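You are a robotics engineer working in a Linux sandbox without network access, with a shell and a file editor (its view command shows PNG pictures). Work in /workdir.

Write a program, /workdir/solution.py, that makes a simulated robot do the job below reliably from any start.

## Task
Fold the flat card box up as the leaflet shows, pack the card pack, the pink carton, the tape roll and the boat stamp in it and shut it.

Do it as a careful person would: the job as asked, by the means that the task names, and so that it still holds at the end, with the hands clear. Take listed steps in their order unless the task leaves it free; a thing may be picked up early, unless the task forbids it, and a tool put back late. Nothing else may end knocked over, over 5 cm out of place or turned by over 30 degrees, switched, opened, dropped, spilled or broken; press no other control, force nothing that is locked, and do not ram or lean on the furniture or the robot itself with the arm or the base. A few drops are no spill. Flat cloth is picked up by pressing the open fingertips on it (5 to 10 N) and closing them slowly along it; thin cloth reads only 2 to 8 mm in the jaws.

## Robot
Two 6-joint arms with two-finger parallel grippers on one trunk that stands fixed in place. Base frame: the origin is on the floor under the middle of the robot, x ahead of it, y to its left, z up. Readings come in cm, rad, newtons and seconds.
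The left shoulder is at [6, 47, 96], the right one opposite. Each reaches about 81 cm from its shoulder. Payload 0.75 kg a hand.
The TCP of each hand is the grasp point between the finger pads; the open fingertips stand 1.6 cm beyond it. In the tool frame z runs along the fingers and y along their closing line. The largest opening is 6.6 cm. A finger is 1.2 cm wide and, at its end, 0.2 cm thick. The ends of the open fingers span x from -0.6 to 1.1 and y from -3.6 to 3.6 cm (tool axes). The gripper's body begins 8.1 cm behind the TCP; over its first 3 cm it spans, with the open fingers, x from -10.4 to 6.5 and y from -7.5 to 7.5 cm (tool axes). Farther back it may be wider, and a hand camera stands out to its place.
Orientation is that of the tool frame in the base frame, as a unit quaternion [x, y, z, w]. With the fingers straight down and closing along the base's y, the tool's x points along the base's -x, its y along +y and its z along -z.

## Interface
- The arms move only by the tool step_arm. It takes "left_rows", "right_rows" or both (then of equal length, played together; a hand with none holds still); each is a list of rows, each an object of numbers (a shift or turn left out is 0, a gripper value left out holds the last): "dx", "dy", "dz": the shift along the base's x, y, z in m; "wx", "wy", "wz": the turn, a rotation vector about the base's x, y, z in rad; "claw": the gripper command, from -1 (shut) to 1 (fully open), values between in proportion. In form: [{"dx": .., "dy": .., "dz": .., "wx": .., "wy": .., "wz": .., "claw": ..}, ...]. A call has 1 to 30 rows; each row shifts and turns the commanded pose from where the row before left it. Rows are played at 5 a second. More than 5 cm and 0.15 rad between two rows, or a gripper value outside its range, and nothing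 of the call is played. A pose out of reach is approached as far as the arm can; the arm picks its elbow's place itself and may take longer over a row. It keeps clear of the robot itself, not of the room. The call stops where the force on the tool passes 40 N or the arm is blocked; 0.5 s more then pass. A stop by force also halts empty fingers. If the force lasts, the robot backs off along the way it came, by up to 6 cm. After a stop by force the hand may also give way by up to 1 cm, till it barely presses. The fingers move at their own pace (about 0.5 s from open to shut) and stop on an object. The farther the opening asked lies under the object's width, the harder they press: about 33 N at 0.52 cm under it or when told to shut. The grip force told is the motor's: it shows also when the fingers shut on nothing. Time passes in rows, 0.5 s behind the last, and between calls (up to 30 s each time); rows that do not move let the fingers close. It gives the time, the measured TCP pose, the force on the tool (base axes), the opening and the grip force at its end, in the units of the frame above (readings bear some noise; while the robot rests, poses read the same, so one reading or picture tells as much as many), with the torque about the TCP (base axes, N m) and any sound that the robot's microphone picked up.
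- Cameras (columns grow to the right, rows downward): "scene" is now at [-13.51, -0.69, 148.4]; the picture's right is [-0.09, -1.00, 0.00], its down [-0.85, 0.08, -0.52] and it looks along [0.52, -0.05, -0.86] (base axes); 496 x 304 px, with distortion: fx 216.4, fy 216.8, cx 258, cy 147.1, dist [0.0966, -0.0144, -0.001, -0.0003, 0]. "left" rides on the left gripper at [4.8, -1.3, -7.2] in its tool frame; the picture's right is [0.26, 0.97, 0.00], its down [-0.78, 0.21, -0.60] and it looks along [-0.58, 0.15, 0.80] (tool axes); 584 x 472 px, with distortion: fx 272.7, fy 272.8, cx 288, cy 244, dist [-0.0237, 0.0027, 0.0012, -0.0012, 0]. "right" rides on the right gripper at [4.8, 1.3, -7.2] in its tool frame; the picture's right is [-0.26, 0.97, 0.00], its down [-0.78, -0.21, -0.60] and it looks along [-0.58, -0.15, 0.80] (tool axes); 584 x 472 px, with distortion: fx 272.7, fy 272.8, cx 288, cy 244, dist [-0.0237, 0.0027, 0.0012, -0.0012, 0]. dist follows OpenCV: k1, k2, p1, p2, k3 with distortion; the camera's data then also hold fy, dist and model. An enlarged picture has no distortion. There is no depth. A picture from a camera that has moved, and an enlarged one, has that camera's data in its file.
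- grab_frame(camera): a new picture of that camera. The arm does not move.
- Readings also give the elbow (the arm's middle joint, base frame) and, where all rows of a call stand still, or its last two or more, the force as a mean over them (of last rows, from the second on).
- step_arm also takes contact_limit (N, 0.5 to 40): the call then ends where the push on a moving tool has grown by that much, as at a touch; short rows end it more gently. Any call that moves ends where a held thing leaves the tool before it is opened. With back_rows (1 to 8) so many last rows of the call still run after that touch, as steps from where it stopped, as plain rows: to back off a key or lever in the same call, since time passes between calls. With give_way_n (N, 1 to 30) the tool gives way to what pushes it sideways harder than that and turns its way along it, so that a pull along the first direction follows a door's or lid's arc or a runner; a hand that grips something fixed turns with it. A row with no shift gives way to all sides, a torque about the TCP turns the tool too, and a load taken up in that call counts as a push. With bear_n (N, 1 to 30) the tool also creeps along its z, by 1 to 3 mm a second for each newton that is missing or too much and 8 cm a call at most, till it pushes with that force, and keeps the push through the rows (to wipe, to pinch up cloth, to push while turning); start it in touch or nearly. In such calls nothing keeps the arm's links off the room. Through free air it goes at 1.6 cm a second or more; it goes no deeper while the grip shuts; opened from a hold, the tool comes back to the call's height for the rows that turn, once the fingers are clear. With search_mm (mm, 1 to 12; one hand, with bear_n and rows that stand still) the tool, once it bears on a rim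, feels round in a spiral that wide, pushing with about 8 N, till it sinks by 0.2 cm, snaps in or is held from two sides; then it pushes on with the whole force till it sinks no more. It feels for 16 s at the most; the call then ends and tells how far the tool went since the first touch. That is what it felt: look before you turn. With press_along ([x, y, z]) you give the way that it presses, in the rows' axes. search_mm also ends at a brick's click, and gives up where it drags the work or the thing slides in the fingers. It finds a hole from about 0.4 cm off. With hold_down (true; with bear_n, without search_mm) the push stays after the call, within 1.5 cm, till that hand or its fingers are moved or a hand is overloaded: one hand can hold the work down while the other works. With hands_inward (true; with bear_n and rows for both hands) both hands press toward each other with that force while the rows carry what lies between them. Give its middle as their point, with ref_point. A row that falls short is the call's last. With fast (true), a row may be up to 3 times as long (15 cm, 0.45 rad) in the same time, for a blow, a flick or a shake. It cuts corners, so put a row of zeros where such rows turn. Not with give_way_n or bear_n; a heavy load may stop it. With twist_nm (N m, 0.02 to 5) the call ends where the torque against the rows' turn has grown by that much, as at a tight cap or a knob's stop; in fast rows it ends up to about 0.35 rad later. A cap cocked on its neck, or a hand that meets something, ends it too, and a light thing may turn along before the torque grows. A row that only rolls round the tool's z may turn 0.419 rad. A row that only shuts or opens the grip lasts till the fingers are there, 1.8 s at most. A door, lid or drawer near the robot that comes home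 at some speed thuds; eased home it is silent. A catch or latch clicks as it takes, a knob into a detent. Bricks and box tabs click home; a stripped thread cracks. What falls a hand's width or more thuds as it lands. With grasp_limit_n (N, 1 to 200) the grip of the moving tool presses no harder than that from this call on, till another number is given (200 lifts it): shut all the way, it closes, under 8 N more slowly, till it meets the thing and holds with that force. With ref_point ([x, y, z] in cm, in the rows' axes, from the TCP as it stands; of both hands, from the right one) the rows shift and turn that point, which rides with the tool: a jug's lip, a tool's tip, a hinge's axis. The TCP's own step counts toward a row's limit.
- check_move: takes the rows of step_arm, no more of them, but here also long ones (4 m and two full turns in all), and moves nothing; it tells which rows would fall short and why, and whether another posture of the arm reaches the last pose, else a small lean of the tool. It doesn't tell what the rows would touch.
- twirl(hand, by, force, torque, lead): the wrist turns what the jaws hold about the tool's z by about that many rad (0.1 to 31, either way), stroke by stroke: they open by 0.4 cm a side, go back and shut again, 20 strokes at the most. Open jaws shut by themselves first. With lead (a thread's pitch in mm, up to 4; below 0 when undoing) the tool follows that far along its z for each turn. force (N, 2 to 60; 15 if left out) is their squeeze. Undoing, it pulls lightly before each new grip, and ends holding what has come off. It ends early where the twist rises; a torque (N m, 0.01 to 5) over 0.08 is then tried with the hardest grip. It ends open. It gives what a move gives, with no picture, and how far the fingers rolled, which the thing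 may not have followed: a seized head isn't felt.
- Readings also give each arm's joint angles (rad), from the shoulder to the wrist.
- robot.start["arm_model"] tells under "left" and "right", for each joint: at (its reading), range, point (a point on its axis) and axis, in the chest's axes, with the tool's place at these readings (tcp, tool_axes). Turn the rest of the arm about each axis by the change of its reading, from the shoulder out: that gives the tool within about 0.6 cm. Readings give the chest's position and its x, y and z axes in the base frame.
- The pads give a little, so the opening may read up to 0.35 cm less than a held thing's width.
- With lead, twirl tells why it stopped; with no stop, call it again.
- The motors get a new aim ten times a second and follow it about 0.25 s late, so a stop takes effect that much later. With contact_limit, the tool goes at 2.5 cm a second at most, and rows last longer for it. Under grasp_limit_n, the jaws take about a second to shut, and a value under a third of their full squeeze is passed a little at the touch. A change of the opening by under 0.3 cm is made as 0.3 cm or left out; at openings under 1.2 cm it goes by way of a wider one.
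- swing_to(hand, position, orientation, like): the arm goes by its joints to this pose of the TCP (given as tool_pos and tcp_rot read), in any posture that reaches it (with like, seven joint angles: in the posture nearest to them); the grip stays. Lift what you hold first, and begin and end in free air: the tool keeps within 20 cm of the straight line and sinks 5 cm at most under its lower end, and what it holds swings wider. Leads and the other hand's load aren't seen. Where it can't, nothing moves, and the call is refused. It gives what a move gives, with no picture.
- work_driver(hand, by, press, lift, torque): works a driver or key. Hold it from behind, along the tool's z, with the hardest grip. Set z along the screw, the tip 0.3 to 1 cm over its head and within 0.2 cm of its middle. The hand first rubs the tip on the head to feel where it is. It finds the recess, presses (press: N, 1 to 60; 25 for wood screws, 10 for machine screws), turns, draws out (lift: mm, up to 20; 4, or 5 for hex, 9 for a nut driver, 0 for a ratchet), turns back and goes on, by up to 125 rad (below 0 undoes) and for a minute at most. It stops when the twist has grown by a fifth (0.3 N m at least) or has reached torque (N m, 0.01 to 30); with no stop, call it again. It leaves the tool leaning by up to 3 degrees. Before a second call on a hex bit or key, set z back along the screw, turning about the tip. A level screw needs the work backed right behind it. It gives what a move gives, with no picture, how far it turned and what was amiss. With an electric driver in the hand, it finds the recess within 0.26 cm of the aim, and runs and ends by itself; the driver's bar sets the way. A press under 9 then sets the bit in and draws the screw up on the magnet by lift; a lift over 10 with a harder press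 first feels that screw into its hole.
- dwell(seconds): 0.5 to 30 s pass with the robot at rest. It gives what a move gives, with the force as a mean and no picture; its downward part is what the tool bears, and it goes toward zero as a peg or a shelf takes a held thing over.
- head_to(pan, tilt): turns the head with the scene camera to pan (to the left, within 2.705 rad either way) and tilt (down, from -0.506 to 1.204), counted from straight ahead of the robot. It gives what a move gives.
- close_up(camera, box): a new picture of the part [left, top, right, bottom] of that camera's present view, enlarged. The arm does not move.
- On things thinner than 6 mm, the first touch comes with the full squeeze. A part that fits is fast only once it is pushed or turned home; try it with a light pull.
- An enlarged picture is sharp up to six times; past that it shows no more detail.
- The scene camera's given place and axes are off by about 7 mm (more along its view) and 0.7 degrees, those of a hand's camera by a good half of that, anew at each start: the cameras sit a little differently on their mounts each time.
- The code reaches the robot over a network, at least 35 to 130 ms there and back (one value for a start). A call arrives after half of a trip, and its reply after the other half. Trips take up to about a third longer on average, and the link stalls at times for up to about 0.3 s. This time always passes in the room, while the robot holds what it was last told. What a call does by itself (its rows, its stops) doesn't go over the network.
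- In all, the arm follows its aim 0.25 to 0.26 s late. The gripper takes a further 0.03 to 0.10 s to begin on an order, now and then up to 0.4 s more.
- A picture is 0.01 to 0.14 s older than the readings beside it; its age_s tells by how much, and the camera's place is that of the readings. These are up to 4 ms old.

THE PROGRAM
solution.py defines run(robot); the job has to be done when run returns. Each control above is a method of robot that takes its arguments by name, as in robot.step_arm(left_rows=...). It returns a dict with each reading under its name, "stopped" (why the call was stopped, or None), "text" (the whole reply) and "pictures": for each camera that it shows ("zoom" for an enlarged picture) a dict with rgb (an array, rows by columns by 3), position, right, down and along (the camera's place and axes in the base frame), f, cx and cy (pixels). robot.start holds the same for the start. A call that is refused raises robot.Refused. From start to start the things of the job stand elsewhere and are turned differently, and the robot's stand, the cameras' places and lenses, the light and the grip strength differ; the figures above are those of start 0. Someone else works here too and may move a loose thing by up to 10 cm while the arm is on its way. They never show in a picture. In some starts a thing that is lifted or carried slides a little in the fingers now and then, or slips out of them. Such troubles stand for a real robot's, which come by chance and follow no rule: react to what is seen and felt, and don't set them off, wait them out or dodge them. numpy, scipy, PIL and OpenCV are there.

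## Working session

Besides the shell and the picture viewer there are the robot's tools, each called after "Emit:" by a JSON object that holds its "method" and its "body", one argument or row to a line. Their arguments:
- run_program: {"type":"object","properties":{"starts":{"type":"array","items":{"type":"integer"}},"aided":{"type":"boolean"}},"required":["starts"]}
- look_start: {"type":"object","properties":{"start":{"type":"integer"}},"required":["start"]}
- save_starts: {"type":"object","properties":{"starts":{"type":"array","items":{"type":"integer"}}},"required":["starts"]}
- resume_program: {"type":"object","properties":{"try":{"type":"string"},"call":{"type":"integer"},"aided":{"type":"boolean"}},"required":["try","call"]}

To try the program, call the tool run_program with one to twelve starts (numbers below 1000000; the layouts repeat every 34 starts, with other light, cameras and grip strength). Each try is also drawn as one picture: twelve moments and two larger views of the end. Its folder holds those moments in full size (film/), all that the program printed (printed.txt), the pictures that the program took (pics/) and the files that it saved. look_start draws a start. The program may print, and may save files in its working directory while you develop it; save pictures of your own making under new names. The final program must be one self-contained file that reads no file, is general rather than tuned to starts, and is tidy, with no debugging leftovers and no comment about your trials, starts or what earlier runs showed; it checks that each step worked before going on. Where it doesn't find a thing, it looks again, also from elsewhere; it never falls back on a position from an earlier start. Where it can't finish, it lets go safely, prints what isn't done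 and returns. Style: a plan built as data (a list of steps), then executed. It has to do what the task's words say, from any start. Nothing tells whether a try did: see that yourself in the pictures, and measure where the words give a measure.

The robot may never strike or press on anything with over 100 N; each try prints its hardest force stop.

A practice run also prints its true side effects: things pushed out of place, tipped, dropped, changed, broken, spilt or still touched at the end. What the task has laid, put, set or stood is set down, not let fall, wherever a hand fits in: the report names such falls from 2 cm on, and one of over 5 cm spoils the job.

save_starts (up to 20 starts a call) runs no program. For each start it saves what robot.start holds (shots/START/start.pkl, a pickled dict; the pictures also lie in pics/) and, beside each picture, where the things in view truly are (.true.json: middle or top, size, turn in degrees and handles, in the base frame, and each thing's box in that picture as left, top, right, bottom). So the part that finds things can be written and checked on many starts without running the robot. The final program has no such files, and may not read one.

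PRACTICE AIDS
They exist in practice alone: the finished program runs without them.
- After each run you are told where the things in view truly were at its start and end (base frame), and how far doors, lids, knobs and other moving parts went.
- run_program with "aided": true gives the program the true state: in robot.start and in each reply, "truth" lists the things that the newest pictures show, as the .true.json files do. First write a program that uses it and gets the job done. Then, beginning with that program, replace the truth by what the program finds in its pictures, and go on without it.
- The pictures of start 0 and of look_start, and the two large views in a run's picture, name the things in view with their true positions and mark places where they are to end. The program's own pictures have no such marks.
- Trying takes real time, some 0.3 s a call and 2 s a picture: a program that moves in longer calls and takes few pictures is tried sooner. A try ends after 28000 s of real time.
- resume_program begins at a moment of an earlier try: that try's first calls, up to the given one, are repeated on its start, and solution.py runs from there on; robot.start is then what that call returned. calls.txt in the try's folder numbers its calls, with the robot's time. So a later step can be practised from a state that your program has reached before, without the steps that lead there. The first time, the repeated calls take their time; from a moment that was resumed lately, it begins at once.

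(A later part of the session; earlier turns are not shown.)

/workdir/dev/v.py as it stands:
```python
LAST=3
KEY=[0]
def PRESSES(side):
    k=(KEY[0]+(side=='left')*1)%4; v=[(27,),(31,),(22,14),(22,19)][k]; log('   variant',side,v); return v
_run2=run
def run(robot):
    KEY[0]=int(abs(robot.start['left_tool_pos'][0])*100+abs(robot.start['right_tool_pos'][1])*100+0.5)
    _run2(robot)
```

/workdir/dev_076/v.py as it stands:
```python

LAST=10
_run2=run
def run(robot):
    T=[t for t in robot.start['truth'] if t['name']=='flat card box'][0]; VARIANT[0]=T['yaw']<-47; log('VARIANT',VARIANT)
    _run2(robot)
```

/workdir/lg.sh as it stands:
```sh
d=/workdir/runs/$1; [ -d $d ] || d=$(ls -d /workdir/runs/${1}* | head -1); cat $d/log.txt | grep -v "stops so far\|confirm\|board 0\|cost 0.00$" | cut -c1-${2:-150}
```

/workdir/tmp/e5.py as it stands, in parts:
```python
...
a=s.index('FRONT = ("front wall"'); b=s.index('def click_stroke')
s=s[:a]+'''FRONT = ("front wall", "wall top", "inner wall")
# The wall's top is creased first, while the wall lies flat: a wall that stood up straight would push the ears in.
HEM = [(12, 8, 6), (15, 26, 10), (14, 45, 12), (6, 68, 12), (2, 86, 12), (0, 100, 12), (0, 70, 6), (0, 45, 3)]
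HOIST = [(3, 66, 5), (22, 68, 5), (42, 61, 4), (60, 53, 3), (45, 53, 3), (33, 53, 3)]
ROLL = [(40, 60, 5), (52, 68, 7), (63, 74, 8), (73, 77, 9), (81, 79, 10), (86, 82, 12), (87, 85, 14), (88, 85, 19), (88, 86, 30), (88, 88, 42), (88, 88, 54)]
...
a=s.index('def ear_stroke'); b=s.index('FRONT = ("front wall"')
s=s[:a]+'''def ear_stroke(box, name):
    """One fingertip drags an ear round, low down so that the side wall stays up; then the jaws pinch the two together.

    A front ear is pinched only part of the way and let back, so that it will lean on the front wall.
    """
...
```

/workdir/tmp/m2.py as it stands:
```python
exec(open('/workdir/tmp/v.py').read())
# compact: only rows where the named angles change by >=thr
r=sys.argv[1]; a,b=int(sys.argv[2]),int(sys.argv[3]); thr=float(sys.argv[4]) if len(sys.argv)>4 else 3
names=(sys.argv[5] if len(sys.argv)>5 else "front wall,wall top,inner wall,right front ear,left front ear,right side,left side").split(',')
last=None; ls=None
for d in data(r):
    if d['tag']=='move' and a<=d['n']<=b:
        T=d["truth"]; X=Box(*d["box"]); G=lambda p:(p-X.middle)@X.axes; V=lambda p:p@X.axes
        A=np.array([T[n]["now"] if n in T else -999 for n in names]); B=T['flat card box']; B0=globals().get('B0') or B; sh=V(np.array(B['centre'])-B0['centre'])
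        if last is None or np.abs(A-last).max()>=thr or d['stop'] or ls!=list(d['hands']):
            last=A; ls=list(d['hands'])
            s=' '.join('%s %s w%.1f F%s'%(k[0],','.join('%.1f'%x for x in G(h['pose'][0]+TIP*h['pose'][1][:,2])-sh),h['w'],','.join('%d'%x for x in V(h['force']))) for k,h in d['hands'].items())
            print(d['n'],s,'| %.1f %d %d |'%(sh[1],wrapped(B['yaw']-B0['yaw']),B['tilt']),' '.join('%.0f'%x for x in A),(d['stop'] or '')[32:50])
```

```bash
cd /workdir; for s in 0 3 5 9 16 17; do echo "== $s"; ./lg.sh 078_start$s 130 | sed -n '/STEP shut/,$p' | cut -c1-130; done
```

```text
== 0
STEP shut the lid 1140
   cost 0.21 [0.04 0.15 0.15] ((-2, 0, 1), (0, 45, 15, 1))
   STOP 1165 stopped in row 2 (left hand): the force on the tool passed its limit at 40 N (the readings
  TROUBLE the left hand was stopped
  look 1181 0.66 [33.8  2. ] -9 err [-0.4  0.2] 1 bw:50 lid:30 flap:62
STEP shut the lid 1181
   cost 0.21 [0.04 0.15 0.15] ((-2, 0, 1), (0, 45, 15, 1))
   STOP 1211 stopped in row 2 (left hand): the force on the tool passed its limit at 52 N (the readings
  TROUBLE the hands were stopped
  look 1226 0.65 [33.9 -1.7] -6 err [-0.4  0.1] 0 bw:50 lid:32 flap:63
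  look 1230 0.66 [33.9 -1.8] -6 err [-0.4  0. ] 0 bw:50 lid:32 flap:64
STEP shut the lid 1230
  bring [34.63  2.  ] -16 cost 0.21
   carry right 0.20 2 2
  look 1247 0.67 [34.8  1.6] -15 err [-0.4  0.1] 0 
   cost 0.21 [0.04 0.15 0.15] ((-2, 0, 1), (0, 45, 15, 1))
  look 1300 0.75 [34.1  0.5] -10 err [-0.4  0.1] 0 bw:83 lid:82 flap:71(88)
STEP shut the lid 1300
   cost 0.23 [0.04 0.19 0.  ] ((-2, 0, 1), (2, 45, 15, 1))
   STOP 1313 stopped in row 7 (left hand): the force on the tool passed its limit at 40 N (the readings
  TROUBLE the left hand was stopped
  look 1330 0.68 [33.7 -1.3] -7 err [-0.4  0.1] 0 bw:51 lid:46 flap:67
end 2481 cpu 196 {'step_arm': (1000, 2040), 'head_to': (1, 1), 'grab_frame': (226, 180), 'close_up': (103, 54)}
== 3
STEP shut the lid 1039
   cost 0.21 [0.   0.19 0.15] ((0, 0, 1), (2, 45, 15, 1))
   STOP 1064 stopped in row 4 (right hand): the held thing left the tool; the commanded pose is now the
  look 1097 0.72 [34.3  0.7] -1 err [0.6 0.1] -0 bw:54 lid:47 flap:38(32)
STEP shut the lid 1097
  bring [35.21  2.26] -17 cost 0.21
   carry right 0.30 3 3
  look 1112 0.71 [34.8  2.7] -14 err [0.5 0.1] 0 
   cost 0.21 [0.   0.19 0.15] ((0, 0, 1), (2, 45, 15, 1))
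   STOP 1137 stopped in row 1 (left hand): the force on the tool passed its limit at 42 N (the readings
  TROUBLE the hands were stopped
  look 1152 0.70 [35.2  1.9] -14 err [0.5 0.1] 1 bw:51 lid:52 flap:46
STEP shut the lid 1152
   cost 0.21 [0.   0.19 0.15] ((0, 0, 1), (2, 45, 15, 1))
  look 1201 0.76 [35.4  1.5] -10 err [0.6 0.1] 0 bw:87 lid:90 flap:70(89)
STEP press the lid home 1201
  look 1215 0.75 [35.3  1.4] -10 err [0.5 0.1] -0 bw:87 lid:96 flap:70(84)
end 2394 cpu 158 {'step_arm': (914, 1995), 'head_to': (1, 1), 'grab_frame': (206, 177), 'close_up': (94, 54)}
== 5
STEP shut the lid 1014
   cost 0.18 [0.04 0.07 0.25] ((-2, 0, 1), (2, 45, 0, 1))
   STOP 1048 stopped in row 2 (left hand): the force on the tool passed its limit at 48 N (the readings
  TROUBLE the hands were stopped
  look 1064 0.68 [35.1 -2. ] -5 err [-0.   0.3] 0 wt:84(95) iw:96(84) bw:51 lid:34 flap:63 rbe:129(93)
  look 1068 0.69 [35.1 -2. ] -5 err [-0.   0.3] 0 wt:84(95) iw:96(84) bw:51 lid:33 flap:64 rbe:129(93)
STEP shut the lid 1068
  bring [35.    2.05] -17 cost 0.21
   carry right 0.30 3 3
  look 1083 0.66 [35.7  1.8] -17 err [0.  0.2] 1 wt:84(95) iw:96(84) rbe:129(93)
   cost 0.21 [0.04 0.15 0.15] ((-2, 0, 1), (0, 45, 15, 1))
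  look 1138 0.76 [35.9  2.3] -14 err [-0.   0.3] 0 wt:84(95) iw:96(84) bw:87 lid:95 flap:83 rbe:129(89)
STEP press the lid home 1138
  look 1152 0.77 [35.9  2.3] -14 err [-0.   0.3] 0 wt:84(95) iw:96(84) bw:87 lid:96 rbe:129(89)
end 2196 cpu 168 {'step_arm': (870, 1805), 'head_to': (1, 1), 'grab_frame': (193, 161), 'close_up': (88, 48)}
== 9
STEP shut the lid 1088
   cost 0.21 [0.   0.19 0.15] ((0, 0, 1), (2, 45, 15, 1))
  look 1136 0.79 [34.   1.2] -12 err [ 0.2 -0.3] -0 bw:86 lid:89 flap:88
STEP press the lid home 1136
  look 1153 0.76 [33.9  1.1] -12 err [ 0.2 -0.2] -0 bw:87 lid:95
end 2273 cpu 166 {'step_arm': (854, 1876), 'head_to': (1, 1), 'grab_frame': (205, 171), 'close_up': (93, 50)}
== 16
STEP shut the lid 1132
   cost 0.21 [0.   0.19 0.15] ((0, 0, 1), (2, 45, 15, 1))
  look 1197 0.70 [34.4 -0.5] -7 err [-0.2  0.3] 1 wt:84(93) iw:96(86) bw:50 lid:46 flap:81(76)
STEP shut the lid 1197
  bring [34.77  2.14] -16 cost 0.21
   carry right 0.30 2 2
  look 1213 0.69 [34.4  1.9] -14 err [-0.2  0.3] 1 wt:84(93) iw:96(86)
   cost 0.21 [0.04 0.15 0.15] ((-2, 0, 1), (0, 45, 15, 1))
  look 1259 0.68 [34.5  0.1] -12 err [-0.2  0.3] 0 wt:84(93) iw:96(86) bw:52 lid:47 flap:80(76)
STEP shut the lid 1259
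   cost 0.21 [0.04 0.15 0.15] ((-2, 0, 1), (0, 45, 15, 1))
  look 1303 0.77 [34.7 -0.6] -10 err [-0.1  0.2] 1 wt:84(93) iw:96(86) bw:87 lid:89 flap:70(89)
STEP press the lid home 1303
  look 1317 0.76 [34.7 -0.6] -10 err [-0.1  0.2] 1 wt:84(93) iw:96(86) bw:87 lid:89 flap:70(89)
end 2541 cpu 164 {'step_arm': (1011, 2136), 'head_to': (1, 1), 'grab_frame': (209, 179), 'close_up': (96, 55)}
== 17
STEP shut the lid 1021
   cost 0.21 [0.   0.19 0.15] ((0, 0, 1), (2, 45, 15, 1))
  look 1071 0.82 [33.   0.8] -6 err [-0.1  0.2] 0 bw:88 lid:87 flap:85(90)
STEP press the lid home 1071
  look 1086 0.80 [32.9  0.7] -6 err [-0.1  0.3] -0 bw:88 lid:94
end 2051 cpu 143 {'step_arm': (811, 1701), 'head_to': (1, 1), 'grab_frame': (188, 150), 'close_up': (86, 42)}
```

```bash
cd /workdir; N="back wall,lid,lid flap,left lid wing,right lid wing"; python3 tmp/m2.py 078_start0 1142 1166 0 "$N"; echo; python3 tmp/m2.py 078_start5 1018 1049 0 "$N"
```

```text
1142 r -0.5,-6.0,9.4 w1.2 F-4,-5,2 | 0.0 0 0 | 32 -0 60 96 95 
1146 r -0.1,-6.6,6.7 w1.2 F0,2,2 | 0.0 0 0 | 32 -0 60 96 95 
1147 r -0.0,-6.6,4.6 w1.2 F1,1,3 | 0.0 0 0 | 32 -0 60 96 95 
1148 r -0.2,-6.8,4.0 w1.4 F1,2,14 | 0.0 0 0 | 32 -0 60 96 95 
1149 l -1.8,24.9,9.4 w0.0 F7,0,-3 | 0.0 0 0 | 32 -0 60 96 95 
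1150 l -2.0,25.0,9.4 w0.0 F4,0,-1 | 0.0 0 0 | 32 -0 60 96 95 
1151 l -1.6,20.7,5.3 w0.0 F-3,1,3 | 0.0 0 0 | 32 -0 60 96 95 
1152 l -1.7,17.6,9.7 w0.0 F0,0,-5 | 0.0 0 0 | 32 1 60 96 95 
1153 l -1.7,15.5,11.5 w0.0 F1,1,-5 | -0.0 0 0 | 32 2 60 96 95 
1154 l -1.5,13.2,12.9 w0.0 F-1,0,-5 | -0.0 0 0 | 32 3 60 96 95 
1155 l -2.0,10.9,12.7 w0.0 F-5,3,2 | -0.0 0 0 | 32 4 60 96 95 
1156 l -1.8,8.8,12.6 w0.0 F-6,4,1 | -0.0 0 0 | 79 5 60 96 95 
1157 l -1.6,6.8,12.1 w0.0 F-5,4,3 | -0.0 0 0 | 87 6 60 96 95 
1158 l -1.7,5.4,11.4 w0.0 F-4,4,3 | -0.0 0 0 | 91 12 60 96 95 
1159 l -1.9,4.1,10.3 w0.0 F-4,5,3 | -0.0 0 0 | 91 25 60 96 95 
1160 l -1.9,2.7,9.4 w0.0 F-4,6,3 | -0.0 0 0 | 91 38 60 96 95 
1161 l -1.8,1.7,8.9 w0.0 F-6,7,2 | -0.0 0 0 | 91 48 60 96 95 
1162 l -1.6,0.7,8.1 w0.0 F-5,7,1 | -0.0 0 0 | 91 58 60 96 95 
1163 l -2.5,3.8,7.0 w6.6 F6,-7,-2 | -0.0 0 0 | 91 60 60 96 95 
1164 l -2.5,3.8,6.3 w6.6 F-3,9,20 | 0.0 0 0 | 91 55 60 96 95 
1165 l -2.4,4.0,6.4 w6.6 F-1,2,4 | -0.4 -1 0 | 91 53 60 96 95 e force on the too
1166 l -2.4,4.0,6.5 w6.6 F-2,1,3 | -0.4 -1 0 | 91 53 60 96 95 

1020 r 2.3,-6.5,6.8 w1.2 F-3,-4,2 | 0.0 0 0 | 34 -0 61 96 97 
1021 r 2.1,-6.7,4.6 w1.2 F0,0,2 | 0.0 0 0 | 34 -0 61 96 97 
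1022 r 2.0,-6.9,4.0 w1.4 F1,1,15 | 0.0 0 0 | 34 -0 61 96 97 
1023 l -1.7,24.8,9.9 w0.0 F1,0,2 | 0.0 0 0 | 34 -0 61 96 97 
1024 l -2.1,24.8,9.7 w0.0 F-1,0,2 | 0.0 0 0 | 34 -0 61 96 97 
1025 l -1.9,20.7,5.9 w0.0 F-4,1,2 | 0.0 0 0 | 34 -0 61 96 97 
1026 l -1.9,17.6,9.6 w0.0 F0,0,-6 | 0.0 0 0 | 34 1 61 96 97 
1027 l -2.2,15.4,11.7 w0.0 F1,0,-4 | 0.0 0 0 | 34 2 61 96 97 
1028 l -2.0,13.2,12.7 w0.0 F1,0,-4 | 0.0 0 0 | 34 3 61 96 97 
1029 l -2.1,11.1,12.8 w0.0 F-5,3,2 | 0.0 0 0 | 70 4 61 96 97 
1030 l -2.0,8.9,12.6 w0.0 F-6,4,2 | 0.0 0 0 | 78 5 61 96 97 
1031 l -1.9,6.8,12.1 w0.0 F-4,4,2 | 0.0 0 0 | 87 6 61 96 97 
1032 l -1.8,5.4,11.3 w0.0 F-4,4,3 | 0.0 0 0 | 91 11 61 96 97 
1033 l -2.0,4.0,10.5 w0.0 F-4,4,2 | 0.0 0 0 | 91 24 61 96 97 
1034 l -2.0,2.7,9.7 w0.0 F-3,6,1 | 0.0 0 0 | 91 36 61 96 97 
1035 l -2.1,1.5,8.9 w0.0 F-4,7,1 | 0.0 0 1 | 91 48 61 96 97 
1036 l -2.1,0.4,8.0 w0.0 F-6,7,1 | 0.0 0 0 | 91 59 61 96 97 
1037 l -2.4,3.7,7.0 w6.6 F5,-6,-2 | 0.0 0 0 | 91 61 61 96 97 
1038 l -2.2,3.9,6.0 w6.5 F-1,3,14 | 0.0 0 0 | 91 57 61 96 97 
1039 l -2.1,4.0,6.1 w6.5 F-9,12,27 | -0.1 0 0 | 91 54 61 96 97 
1040 r 1.0,-10.6,6.8 w1.2 F3,6,-5 | -0.4 -1 0 | 91 54 61 96 97 
1041 r 2.0,-6.8,10.3 w0.0 F0,-1,-5 | -0.4 -1 0 | 91 54 61 96 97 
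1042 r 1.9,-6.7,10.3 w0.0 F-3,-6,2 | -0.4 -1 0 | 91 54 61 96 97 
1043 r 1.5,-6.7,9.5 w0.0 F1,0,2 | -0.5 -1 0 | 91 54 62 96 97 
1044 r 1.6,-6.8,9.9 w0.0 F5,5,-5 | -0.5 -1 0 | 91 54 60 96 97 
1045 l -2.0,4.1,6.2 w6.4 F-11,9,25 r 1.7,-6.0,8.7 w0.0 F-4,-8,2 | -0.6 -2 0 | 91 54 82 96 97 
1046 l -2.0,4.1,6.1 w6.4 F-5,4,28 r 1.8,-5.9,8.6 w0.0 F-4,-10,0 | -0.6 -2 0 | 90 55 83 96 97 
1047 l -2.0,4.4,6.1 w6.4 F-5,6,35 r 1.8,-5.9,8.6 w0.0 F-3,-10,0 | -0.6 -2 0 | 86 59 79 96 97 
1048 l -2.0,4.7,6.1 w6.5 F-2,1,2 r 1.7,-5.6,8.4 w0.0 F1,1,-2 | -0.7 -2 0 | 82 64 72 96 97 e force on the too
1049 l -2.0,4.7,6.1 w6.6 F-2,2,0 | -0.7 -2 0 | 83 63 70 96 97 
```

```bash
cd /workdir; N="back wall,lid,lid flap"; python3 tmp/m2.py 078_start3 1044 1090 0 "$N" | awk 'NR<6 || NR>11'; echo; python3 tmp/m2.py 078_start16 1138 1190 0 "$N" | awk 'NR<6 || NR>11'
```

```text
1045 r 1.9,-6.5,6.9 w1.2 F1,1,2 | 0.0 0 0 | 26 2 61 
1046 r 2.1,-6.6,4.6 w1.2 F-4,-4,3 | 0.0 0 0 | 26 2 61 
1047 r 2.2,-6.5,4.0 w1.3 F2,3,14 | 0.0 0 0 | 26 2 61 
1048 l -0.1,25.5,8.2 w0.0 F7,1,-4 | 0.0 0 0 | 26 2 61 
1049 l -0.1,20.8,4.2 w0.0 F-1,0,2 | 0.0 0 0 | 26 2 61 
1056 l 0.1,5.4,11.2 w0.0 F-5,4,3 | -0.1 0 1 | 26 10 61 
1057 l 0.1,3.9,10.8 w0.0 F-6,5,1 | -0.1 0 2 | 91 21 61 
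1058 l 0.0,2.2,9.6 w0.0 F-5,6,2 | -0.1 0 1 | 91 39 61 
1059 l -0.1,1.2,9.0 w0.0 F-6,6,1 | -0.1 0 2 | 91 48 61 
1060 l -0.1,0.4,7.9 w0.0 F-8,7,2 | -0.1 0 1 | 91 60 61 
1061 l -0.3,4.2,6.7 w6.6 F8,-5,-1 | -0.4 2 0 | 91 61 57 
1062 l 0.0,4.8,5.3 w6.6 F1,0,4 | -0.4 2 0 | 91 60 57 
1063 l 0.4,4.8,5.2 w6.5 F-8,3,3 | -0.4 2 0 | 91 58 57 
1064 r 3.0,-8.5,5.2 w1.3 F0,0,0 | -0.6 2 0 | 91 56 57 he held thing left
1065 r 3.6,-9.9,6.8 w1.3 F4,5,-5 | -0.6 2 0 | 91 56 57 
1066 r 2.4,-6.9,9.8 w0.0 F1,-3,0 | -0.5 2 0 | 91 56 57 
1067 r 2.1,-6.7,10.2 w0.0 F-2,-6,-4 | -0.6 2 0 | 90 55 57 
1068 r 2.1,-6.6,10.1 w0.0 F3,0,-1 | -0.6 2 0 | 90 55 59 
1069 r 1.8,-6.5,9.8 w0.0 F1,-2,2 | -0.6 2 0 | 90 55 62 
1070 l 0.4,5.1,5.7 w6.6 F0,3,3 r 1.6,-5.7,8.8 w0.0 F-3,-11,0 | -0.6 2 0 | 90 54 82 
1071 l 0.4,5.1,5.7 w6.6 F2,4,7 r 1.6,-5.4,8.8 w0.0 F0,-6,0 | -0.7 3 0 | 91 52 87 
1072 l 0.4,5.1,5.8 w6.6 F0,5,9 r 1.6,-5.4,8.8 w0.0 F-2,-6,0 | -0.7 3 0 | 91 52 88 
1073 l 0.4,5.0,5.6 w6.6 F1,6,9 r 1.6,-5.4,8.0 w0.0 F-5,-9,0 | -0.7 3 0 | 91 55 92 
1074 l 0.3,5.0,5.6 w6.5 F2,6,12 r 1.6,-5.2,8.0 w0.0 F-3,-7,0 | -0.8 3 0 | 91 55 94 
1075 l 0.4,5.0,5.6 w6.6 F1,6,12 r 1.7,-5.2,8.0 w0.0 F-4,-10,0 | -0.8 4 0 | 91 55 95 
1076 l 0.3,4.9,5.5 w6.6 F2,7,14 r 1.7,-4.9,7.4 w0.0 F-5,-10,0 | -0.7 4 0 | 91 57 103 
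1077 l 0.4,4.9,5.5 w6.6 F0,8,15 r 1.7,-4.9,7.3 w0.0 F-6,-11,0 | -0.7 4 0 | 91 57 104 
1078 l 0.3,4.9,5.5 w6.6 F5,8,17 r 1.7,-4.7,7.3 w0.0 F-6,-9,-4 | -0.8 5 0 | 91 57 106 
1079 l 0.1,4.6,4.6 w6.5 F3,6,11 r 3.8,-4.2,7.5 w0.0 F-3,-10,0 | -1.0 12 0 | 91 68 126 
1080 l 0.2,4.4,3.7 w6.6 F-7,3,3 r 5.7,-2.6,7.9 w0.0 F0,-2,0 | -2.1 15 0 | 91 78 63 
1081 l 0.2,4.7,4.0 w6.6 F-1,0,0 r 3.4,-4.0,7.8 w0.0 F-1,-2,2 | -0.7 16 0 | 90 75 62 
1082 l 0.8,4.9,4.2 w6.5 F1,-1,-5 r 3.1,-4.2,7.0 w0.0 F0,0,4 | -0.7 16 0 | 91 78 62 
1083 l 1.0,4.6,4.8 w6.5 F0,0,-5 r 2.9,-4.3,6.6 w0.0 F-3,-4,2 | -0.7 16 0 | 91 80 62 
1084 l 0.9,4.4,4.8 w6.5 F0,0,-5 r 2.8,-4.5,5.8 w0.0 F1,1,4 | -0.7 16 0 | 91 84 46 
1085 l 1.1,4.5,5.2 w6.5 F-2,1,-1 r 2.8,-4.5,5.3 w0.0 F-1,0,8 | -0.7 16 0 | 91 86 26 
1086 l 1.1,4.4,5.3 w6.6 F-4,3,0 r 2.8,-4.5,5.2 w0.0 F-1,0,9 | -0.7 16 0 | 91 87 20 
1087 l 1.1,4.4,5.1 w6.6 F-6,4,1 r 3.0,-4.5,5.1 w0.0 F-1,0,10 | -0.7 16 0 | 91 87 13 
1088 l 1.0,4.3,4.5 w6.6 F-7,5,1 | -0.7 16 0 | 91 88 7 
1089 r 3.8,-8.0,9.4 w0.0 F4,6,-5 | -0.8 15 0 | 90 79 31 
1090 l 1.0,4.4,4.2 w6.6 F-5,5,2 | -0.8 15 0 | 90 84 31 

1138 r 2.0,-6.5,6.5 w1.2 F-5,-3,3 | 0.0 0 0 | 22 12 60 
1139 r 1.9,-6.8,4.7 w1.2 F1,0,2 | 0.0 0 0 | 22 12 60 
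1140 r 2.0,-7.1,3.8 w1.4 F1,0,14 | 0.0 0 0 | 22 12 60 
1141 l 0.4,25.2,9.2 w0.0 F-7,0,2 | 0.0 0 0 | 22 12 60 
1142 l -0.2,25.1,9.2 w0.0 F8,1,-4 | 0.0 0 0 | 22 12 60 
1149 l 0.4,9.1,12.7 w0.0 F-7,3,1 | 0.0 1 0 | 22 30 60 
1150 l 0.3,7.0,12.2 w0.0 F-7,3,3 | 0.0 1 0 | 22 34 60 
1151 l 0.2,5.7,11.5 w0.0 F-6,4,2 | -0.4 0 0 | 72 37 60 
1152 l 0.4,4.7,10.6 w0.0 F-7,4,3 | -1.0 0 0 | 78 39 60 
1153 l 0.5,3.8,10.2 w0.0 F-5,6,1 | -1.2 0 0 | 84 38 60 
1154 l 0.5,2.7,9.5 w0.0 F-8,6,1 | -1.3 0 0 | 91 39 60 
1155 l 0.5,1.9,8.6 w0.0 F-7,7,3 | -1.3 0 0 | 91 49 60 
1156 l -0.3,5.0,6.4 w6.6 F8,-6,-1 | -1.4 2 0 | 91 60 60 
1157 l -0.4,5.4,5.2 w6.6 F6,-4,-2 | -1.3 2 0 | 91 58 60 
1158 l -0.2,5.3,5.1 w6.6 F-1,0,3 | -1.4 2 0 | 91 57 60 
1159 r 2.0,-11.2,3.1 w1.4 F3,5,-6 | -1.4 2 0 | 91 57 60 
1160 r 2.1,-6.5,9.4 w0.0 F0,-4,-8 | -1.4 2 0 | 89 57 60 
1161 r 2.1,-6.0,10.1 w0.0 F1,-5,-9 | -1.4 3 0 | 89 54 62 
1162 r 2.2,-5.9,10.2 w0.0 F5,-5,-9 | -1.4 3 0 | 90 51 66 
1163 r 1.9,-5.7,10.2 w0.0 F2,-9,-3 | -1.4 3 0 | 91 50 68 
1164 l 0.0,6.2,5.7 w6.6 F4,-1,0 r 1.1,-3.9,9.1 w0.0 F0,-8,3 | -1.8 0 0 | 88 50 101 
1165 l -0.0,6.1,5.7 w6.6 F0,0,3 r 1.0,-4.1,8.9 w0.0 F-1,-5,2 | -1.8 0 0 | 88 50 102 
1166 l 0.0,6.1,5.7 w6.6 F2,0,2 r 1.1,-4.1,8.9 w0.0 F-5,-5,1 | -1.8 0 0 | 88 51 100 
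1167 l -0.0,6.0,5.7 w6.6 F-7,6,2 r 1.3,-4.1,8.4 w0.0 F-4,-7,4 | -1.9 2 0 | 88 53 101 
1168 l -0.1,5.9,5.7 w6.6 F1,1,4 r 1.3,-3.9,8.1 w0.0 F-4,-6,3 | -2.0 2 0 | 88 53 100 
1169 l -0.1,5.9,5.7 w6.6 F4,0,6 r 1.3,-4.0,8.1 w0.0 F-4,-6,2 | -2.0 2 0 | 88 53 100 
1170 l -0.2,6.2,5.4 w6.6 F-2,5,9 r 1.3,-3.8,7.3 w0.0 F-4,-9,1 | -1.9 2 0 | 81 64 99 
1171 l -0.2,6.2,5.4 w6.6 F0,6,13 r 1.3,-3.8,7.2 w0.0 F-5,-9,0 | -1.9 2 0 | 81 64 100 
1172 l -0.2,6.1,5.4 w6.6 F0,6,15 r 1.3,-3.8,7.2 w0.0 F-5,-8,0 | -1.9 2 0 | 81 63 101 
1173 l -0.2,6.1,5.3 w6.6 F0,7,18 r 1.3,-3.5,6.9 w0.0 F-6,-10,0 | -1.9 2 0 | 81 65 107 
1174 l -0.2,6.1,5.4 w6.6 F-1,9,20 r 1.3,-3.5,6.8 w0.0 F-8,-13,-4 | -1.9 3 0 | 81 65 108 
1175 l -0.2,6.1,5.4 w6.6 F2,6,22 r 1.3,-3.3,6.9 w0.0 F-9,-12,-4 | -1.9 3 0 | 82 64 109 
1176 l -0.4,5.7,4.7 w6.6 F-1,7,21 r 1.8,-2.9,7.0 w0.0 F-6,-11,-2 | -1.9 4 0 | 84 71 138 
1177 l -0.4,5.7,4.7 w6.6 F1,7,20 r 1.8,-2.9,7.0 w0.0 F0,-6,0 | -1.9 4 0 | 84 71 138 
1178 l -0.4,5.7,4.8 w6.6 F9,2,16 r 1.8,-2.8,7.1 w0.0 F1,-2,0 | -1.9 4 0 | 84 71 139 
1179 l -0.4,5.5,4.3 w6.6 F0,6,11 r 2.4,-3.8,6.0 w0.0 F0,-3,0 | -1.4 6 0 | 85 78 130 
1180 l -0.4,5.4,4.1 w6.6 F-1,6,9 r 2.4,-3.9,5.6 w0.0 F-5,-9,1 | -1.4 6 0 | 86 80 128 
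1181 l -0.4,5.3,4.2 w6.5 F-6,9,7 r 2.5,-4.0,5.7 w0.0 F-3,-9,1 | -1.3 7 0 | 85 80 128 
1182 l -0.1,4.9,4.4 w6.6 F-7,8,4 r 2.6,-3.9,5.3 w0.0 F-3,-8,3 | -1.3 8 0 | 86 80 126 
1183 l -0.2,4.9,4.5 w6.6 F-3,3,3 r 2.5,-3.9,5.2 w0.0 F-2,-6,3 | -1.3 8 0 | 86 80 125 
1184 l -0.1,4.8,4.4 w6.6 F-6,5,2 r 2.6,-4.0,5.1 w0.0 F0,-4,1 | -1.2 8 0 | 86 80 124 
1185 l 0.2,4.8,4.8 w6.6 F-8,8,4 | -1.1 8 0 | 85 79 120 
1186 r 2.2,-6.7,9.7 w0.0 F4,6,-5 | -1.0 7 0 | 87 76 90 
1187 l 0.4,4.5,5.1 w6.6 F-9,7,11 | -1.2 7 0 | 89 76 92 
1188 l 0.4,4.5,5.1 w6.6 F-2,3,16 | -1.3 7 0 | 91 74 94 
1189 l 0.4,4.4,5.1 w6.6 F1,0,22 | -1.3 7 0 | 91 74 94 
1190 l 0.3,7.5,12.2 w6.6 F1,0,-4 | -1.8 5 0 | 65 53 76 
```

```bash
cd /workdir; cat dev/sight.py; ls runs/078_start3; ls runs/078_start3/pics | tail -20
```

```text
# ---------------------------------------------------------------- pictures, and fitting the box to them

class View:
    """A picture without distortion, with the camera's place and its axes right, down and along."""

    def __init__(self, picture):
        self.f, self.centre = picture["f"], np.array([picture["cx"], picture["cy"]])
        self.position = np.array(picture["position"], float)
        self.axes = Rotation.from_matrix(np.stack([picture[key] for key in ("right", "down", "along")], 1)).as_matrix()
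        rgb = np.asarray(picture["rgb"], np.float32)
        if "dist" in picture:
            K = np.array([[self.f, 0, self.centre[0]], [0, picture["fy"], self.centre[1]], [0, 0, 1]])
            plain = np.array([[self.f, 0, self.centre[0]], [0, self.f, self.centre[1]], [0, 0, 1]])
            rgb = cv2.undistort(rgb, K, np.array(picture["dist"], float), None, plain)
        self.rgb = cv2.GaussianBlur(rgb, (0, 0), 0.7)
        self.clear = np.zeros(rgb.shape[:2], np.uint8)
        self.clear[3:-3, 3:-3] = 1
        red, blue, bright = self.rgb[..., 0], self.rgb[..., 2], self.rgb.sum(2)
        light = np.percentile(bright, 90)
        warm = (red - blue) / (bright + 0.3 * light) / 0.14
        grey = (bright > 0.45 * light) & (warm < 0.5)
        self.table = np.median(self.rgb[grey], 0) if grey.any() else np.full(3, light / 4)
        self.warm = np.float32((red / self.table[0] - blue / self.table[2]) / ((bright + 0.3 * light) / self.table.sum()) / 0.34)
        self.shade = np.log(red + 0.03 * light)

    def project(self, points, pose=None):
        position, axes = pose or (self.position, self.axes)
        q = (points - position) @ axes
        return self.f * q[..., :2] / np.maximum(q[..., 2:], 0.5) + self.centre

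    def hide(self, points, margin):
        """Leave out the part of the picture that a convex body covers."""
        hull = cv2.convexHull(np.clip(self.project(points), -3000, 3000).astype(np.int32))
        cv2.fillConvexPoly(self.clear, hull, 0)
        cv2.polylines(self.clear, [hull], True, 0, 2 * margin)

    def hide_spheres(self, spheres):
        depths = (spheres[:, :3] - self.position) @ self.axes[:, 2]
        for pixel, radius, depth in zip(self.project(spheres[:, :3]), spheres[:, 3], depths):
            if depth > 2 * radius:
                cv2.circle(self.clear, tuple(map(int, pixel)), int((1.1 * radius + 0.4) * self.f / depth), 0, -1)


def pick(image, pixels):
    if not pixels.size:
        return np.zeros(pixels.shape[:-1], image.dtype)
    return cv2.remap(image, pixels.astype(np.float32), None, cv2.INTER_LINEAR)


def open_to(view, points):
    """Which of these points the view shows, past the deck and what has been left out."""
    rays = points - view.position
    slope = rays[..., 0] / np.minimum(rays[..., 2], -1e-6)
    past = np.minimum(*(points[..., 0] + slope * np.maximum(0, z - points[..., 2]) for z in (DECK_Z, TABLE + 2.5)))
    return (pick(view.clear, view.project(points)) > 0) & (past > DECK_X + 1.3) & (rays @ view.axes[:, 2] > 2)


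def rims():
    """Points along the edges of each panel: place, outward direction, edge number, and the crease it lies on."""
    found, number = {}, 0
    for name, (_, _, _, outline) in PANELS.items():
        loops = [outline]
        if name == "floor":
            loops += [np.c_[oblong(u, u + 3.75, -6.25, -5.75), np.zeros(4)][::-1] for u in (-6.55, 2.8)]
        sense = np.sign(cv2.contourArea(outline[:, :2].astype(np.float32), True))
        rows = []
        for a, b in (pair for loop in loops for pair in zip(loop, np.roll(loop, -1, 0))):
            length, number = np.linalg.norm(b - a), number + 1
            out = sense * cross(b - a, UP) / length
            for t in np.arange(0.35, length - 0.3, 0.45):
                point = a + (b - a) * t / length
                beyond = tuple(map(float, (point + 0.02 * out)[:2]))
                joined = [other for other, panel in PANELS.items() if (panel[0] == name or other == PANELS[name][0])
                          and cv2.pointPolygonTest(panel[3][:, :2].astype(np.float32), beyond, False) > 0]
                crease = -1 if not joined else CREASES.index(name if joined[0] == PANELS[name][0] else joined[0])
                rows.append(np.r_[point, out, number, crease])
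        found[name] = np.array(rows)
    return found


RIMS = rims()
FACES = {}
for _name, _panel in PANELS.items():
    FACES[_name] = cv2.fillPoly(np.zeros((900, 600), np.uint8), [np.int32(np.round(_panel[3][:, :2] * 20 + (300, 340)))], 1)


def crossings(places, origin, points):
    """For each panel, how far along the ray from the origin to each point it is met (1 is at the point)."""
    met = []
    for name, (R, t) in places.items():
        o, d = (origin - t) @ R, (points - origin) @ R
        s = -o[2] / np.where(np.abs(d[:, 2]) < 1e-9, 1e-9, d[:, 2])
        cell = np.clip((o[:2] + s[:, None] * d[:, :2]) * 20 + (300.5, 340.5), 0, (599, 899)).astype(int)
        met.append(np.where((FACES[name][cell[:, 1], cell[:, 0]] > 0) & (s > 0), s, np.inf))
    return np.array(met)


class Edges:
    """The edges of the box that a view shows, and where the picture has them."""

    def __init__(self, view, box):
        self.view, self.local = view, {}
        places = {name: box.place(name) for name in PANELS}
        bent = np.r_[[abs(box.angles[name]) > 50 for name in CREASES], True]
        rows, owners = [], []
        for k, (name, (R, t)) in enumerate(places.items()):
            rim = RIMS[name][bent[RIMS[name][:, 7].astype(int)]].copy()
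            rim[:, 2] = np.sign((view.position - t) @ R[:, 2]) * CARD / 2
            rows.append(np.c_[rim, rim[:, :3] @ R.T + t, rim[:, 3:6] @ R.T, np.tile(R[:, 2], (len(rim), 1))])
            owners += [k] * len(rim)
        rows, owners = np.vstack(rows), np.array(owners)
        points, out, normal = rows[:, 8:11], rows[:, 11:14], rows[:, 14:17]
        rays = points - view.position
        distance = np.linalg.norm(rays, axis=1)
        pixels = view.project(points)
        tangent = view.project(points + 0.05 * np.cross(normal, out)) - pixels
        across = tangent[:, ::-1] * (1, -1) / (np.linalg.norm(tangent, axis=1, keepdims=True) + 1e-9)
        across *= np.sign(((view.project(points + 0.05 * out) - pixels) * across).sum(1))[:, None]
        met = crossings(places, view.position, points)
        met[owners, np.arange(len(owners))] = np.inf
        seen = (met.min(0) > 1 - 0.25 / distance) & (np.abs((rays * normal).sum(1)) > 0.12 * distance) & open_to(view, points[None])[0]
        beside = points + (across @ view.axes[:, :2].T) * 0.22
        free = np.isinf(crossings(places, view.position, beside).min(0))
        rows[free & ((rays * out).sum(1) < 0), 2] *= -1
        self.free, self.owners, self.local, self.number = free[seen], owners[seen], rows[seen, :3], rows[seen, 6]
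        self.pixels, self.across = view.project(self.points(box)), across[seen]

    def points(self, box):
        places = [box.place(name) for name in PANELS]
        R, t = np.array([p[0] for p in places])[self.owners], np.array([p[1] for p in places])[self.owners]
        return np.einsum("nij,nj->ni", R, self.local) + t

    def strengths(self, reach):
        """How much each pixel on a line across each edge looks like that edge."""
        offsets = np.arange(-reach - 2, reach + 3)
        lines = self.pixels[:, None] + offsets[None, :, None] * self.across[:, None]
        warm, shade, clear = (pick(image, lines) for image in (self.view.warm, self.view.shade, self.view.clear))

        def step(a):
            return (a[:, :-4] + 2 * a[:, 1:-3] - 2 * a[:, 3:-1] - a[:, 4:]) / 3

        carded = np.clip(2 * warm[:, :-4], 0, 1) * clear[:, :-4] * clear[:, 4:]
        return carded * np.tanh(2 * np.where(self.free[:, None], np.maximum(0, step(warm) + 0.2 * step(shade)),
                                             1.5 * np.abs(step(shade))))

    def match(self, reach):
        """Find each edge within `reach` pixels of where it is expected."""
        raw = self.strengths(reach)
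        pooled = raw.copy()
        for shift in (-1, 1):
            pooled += 0.5 * np.roll(raw, shift, 0) * (np.roll(self.number, shift) == self.number)[:, None]
        offsets = np.arange(-reach, reach + 1)
        best = np.clip((pooled * np.exp(-0.5 * (offsets / reach) ** 2)).argmax(1), 1, 2 * reach - 1)
        a, b, c = (pooled[np.arange(len(best)), best + i] for i in (-1, 0, 1))
        self.found = offsets[best] + np.clip(0.5 * (a - c) / np.minimum(a - 2 * b + c, -1e-6), -1, 1)
        self.weight = np.clip(b - 0.15, 0, 1)
        return self

    def misses(self, box, pose=None):
        return ((self.view.project(self.points(box), pose) - self.pixels) * self.across).sum(1) - self.found


def solve(misses, x, prior, weight, noise, rounds=3):
    """Robust least squares. `prior` is the information matrix that holds x to zero."""
    for _ in range(rounds):
        e = misses(x)
        J = np.array([(misses(x + d) - e) / 1e-4 for d in np.eye(len(x)) * 1e-4]).T
        for _ in range(2):
            w = weight / noise ** 2 / (1 + (e / noise) ** 2) ** 1.5
            information = J.T @ (J * w[:, None]) + prior
            step = -np.linalg.solve(information, J.T @ (w * e) + prior @ x)
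            x, e = x + step, e + J @ step
    return x, information


def grid(middle, half, step, height):
    """Points of a level square about the middle, as the rows (x) and columns (y) of a picture from above."""
    line = np.arange(-half, half + step / 2, step)
    return np.stack(np.broadcast_arrays(middle[0] + line[:, None], middle[1] + line, height), -1)


def best_place(evidence, cells, outlines, yaws, within, rim=1.5):
    """Where (within so many cm of the cells' middle) and at which yaw a shape covers the most evidence and has the least about its rim.

    `outlines(yaw)` gives the shape's polygons about the origin.
    """
    step, best = cells[1, 0, 0] - cells[0, 0, 0], (-np.inf,)
    outside = np.linalg.norm(cells - cells.mean((0, 1)), axis=2) > within
    for yaw in yaws:
        polygons = outlines(yaw)
        half = int((max(np.abs(polygon[:, :2]).max() for polygon in polygons) + rim) / step) + 2
        shape = np.zeros((2 * half + 1, 2 * half + 1), np.uint8)
        for polygon in polygons:
            cv2.fillPoly(shape, [np.int32(np.round((polygon[:, 1::-1] / step + half) * 16))], 1, shift=4)
        about_it = cv2.distanceTransform(1 - shape, cv2.DIST_L2, 3) * step < rim
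        scores = cv2.filter2D(np.float32(evidence), -1, np.float32(2 * shape) - about_it, borderType=cv2.BORDER_CONSTANT)
        cell = np.unravel_index(np.where(outside, -np.inf, scores).argmax(), scores.shape)
        if scores[cell] / about_it.sum() > best[0]:
            best = scores[cell] / about_it.sum(), cells[cell], yaw
    return best


def search_box(view, box, half, turns):
    """The box moved and turned to where the picture has card of its shape."""
    cells = grid(box.middle, half + 28, 0.5, box.middle[2])
    evidence = np.clip(3 * pick(view.warm, view.project(cells)) - 1.5, -1, 1) * open_to(view, cells)

    def outlines(yaw):
        turned = Box(box.middle, about(UP, yaw), box.angles)
        corners = [PANELS[name][3] @ R.T + t - view.position for name in PANELS for R, t in [turned.place(name)]]
        return [c * (box.middle - view.position)[2] / c[:, 2:] + view.position - box.middle for c in corners]

    _, middle, yaw = best_place(evidence, cells, outlines, box.yaw + np.asarray(turns), half)
    return Box(middle, about(UP, yaw), box.angles)


def varied(box, x):
    """The box shifted by x[:2] cm, turned by x[2] degrees, and its creases turned by the rest."""
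    return Box(box.middle + (x[0], x[1], 0), about(UP, box.yaw + x[2]), {name: box.angles[name] + d for name, d in zip(CREASES, x[3:])})


def refine(views, box, loose, reaches=(7, 5, 3, 3)):
    """Fit the box's place and its loose creases to the edges nearby; a crease that does not show stays as it is."""
    x, prior = np.zeros(3 + len(CREASES)), np.diag(np.r_[1.5, 1.5, 5, [8 if name in loose else 1.5 for name in CREASES]] ** -2.0)
    for reach in reaches:
        found = [Edges(view, varied(box, x)).match(reach) for view in views]
        x, _ = solve(lambda x: np.concatenate([edges.misses(varied(box, x)) for edges in found]), x, prior,
                     0.3 * np.concatenate([edges.weight for edges in found]), max(1, reach / 2.5), 1)
    return varied(box, x * np.r_[1, 1, 1, [name in loose for name in CREASES]])


def support(views, box):
    """How well the pictures bear out each panel's edges (their sum), and how many of its points they show."""
    total, count = np.zeros(len(PANELS)), np.zeros(len(PANELS))
    for view in views:
        edges = Edges(view, box)
        total += np.bincount(edges.owners, (edges.strengths(2) * (0.6, 0.95, 1, 0.95, 0.6)).max(1), len(PANELS))
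        count += np.bincount(edges.owners, minlength=len(PANELS))
    return total, count


def merit(views, box):
    total, count = support(views, box)
    return (total - 0.4 * count).sum()


def agreement(views, box):
    total, count = support(views, box)
    return total.sum() / max(60, count.sum())


def scan(views, box, name, expected):
    """The box with one crease at the angle that suits the pictures best, its next panel turning along or not."""
    child = {"back wall": "lid", "front wall": "wall top", "wall top": "inner wall"}.get(name)
    angles = np.arange(-30 if "ear" in name else 0, 96 if "wall" in name else 125, 3 if name in ("back wall", "lid") else 5)
    options = [box] + [box.folded({name: angle}) for angle in angles]
    if child:
        options += [box.folded({name: angle, child: box.angles[child] + box.angles[name] - angle}) for angle in angles
                    if -5 < box.angles[child] + box.angles[name] - angle < 110]
    return max(options, key=lambda option: merit(views, option) + 1.5 * (option is box)
               - min(3, abs(option.angles[name] - expected) / 10))


def fit_box(views, guesses, loose):
    """The box as the pictures show it. The first guess is what is expected."""
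    starts = guesses + [search_box(views[0], guess, 14, range(-40, 41, 4)) for guess in guesses]
    box = max((refine(views, start, loose, (12, 8, 5, 3, 3)) for start in starts), key=lambda box: merit(views, box))
    for _ in range(3):
        before = box
        for name in loose:
            box = scan(views, box, name, guesses[0].angles[name])
        if box is before:
            break
        box = refine(views, box, loose)
    return box
calls.txt
data.pkl
film
film.png
log.txt
pics
printed.txt
solution.py
981_zoom.json
981_zoom.png
984_zoom.json
984_zoom.png
985_left.json
985_left.png
986_right.json
986_right.png
987_scene.json
987_scene.png
988_zoom.json
988_zoom.png
990_right.json
990_right.png
991_zoom.json
991_zoom.png
998_zoom.json
998_zoom.png
999_left.json
999_left.png
```

```bash
cd /workdir; ls runs/078_start3/pics | sort -n | tail -24 | grep png; python3 - <<'E'
from PIL import Image
import glob
fs=sorted(glob.glob('/workdir/runs/078_start3/pics/*.png'),key=lambda f:int(f.split('/')[-1].split('_')[0]))
sel=[f for f in fs if 1036<=int(f.split('/')[-1].split('_')[0])<=1046 or 1094<=int(f.split('/')[-1].split('_')[0])<=1098]
print(sel)
W=Image.new('RGB',(1500,800))
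for i,f in enumerate(sel[:6]):
    im=Image.open(f).convert('RGB'); im.thumbnail((500,400)); W.paste(im,(i%3*500,i//3*400))
W.save('/workdir/tmp/a.png')
E
```

```text
1214_zoom.png
1215_left.png
1216_right.png
1259_zoom.png
1260_left.png
1261_right.png
1264_zoom.png
1265_left.png
1266_right.png
1273_zoom.png
1274_left.png
1275_right.png
['/workdir/runs/078_start3/pics/1043_right.png', '/workdir/runs/078_start3/pics/1044_zoom.png', '/workdir/runs/078_start3/pics/1094_scene.png', '/workdir/runs/078_start3/pics/1095_zoom.png', '/workdir/runs/078_start3/pics/1096_left.png', '/workdir/runs/078_start3/pics/1097_right.png']
```

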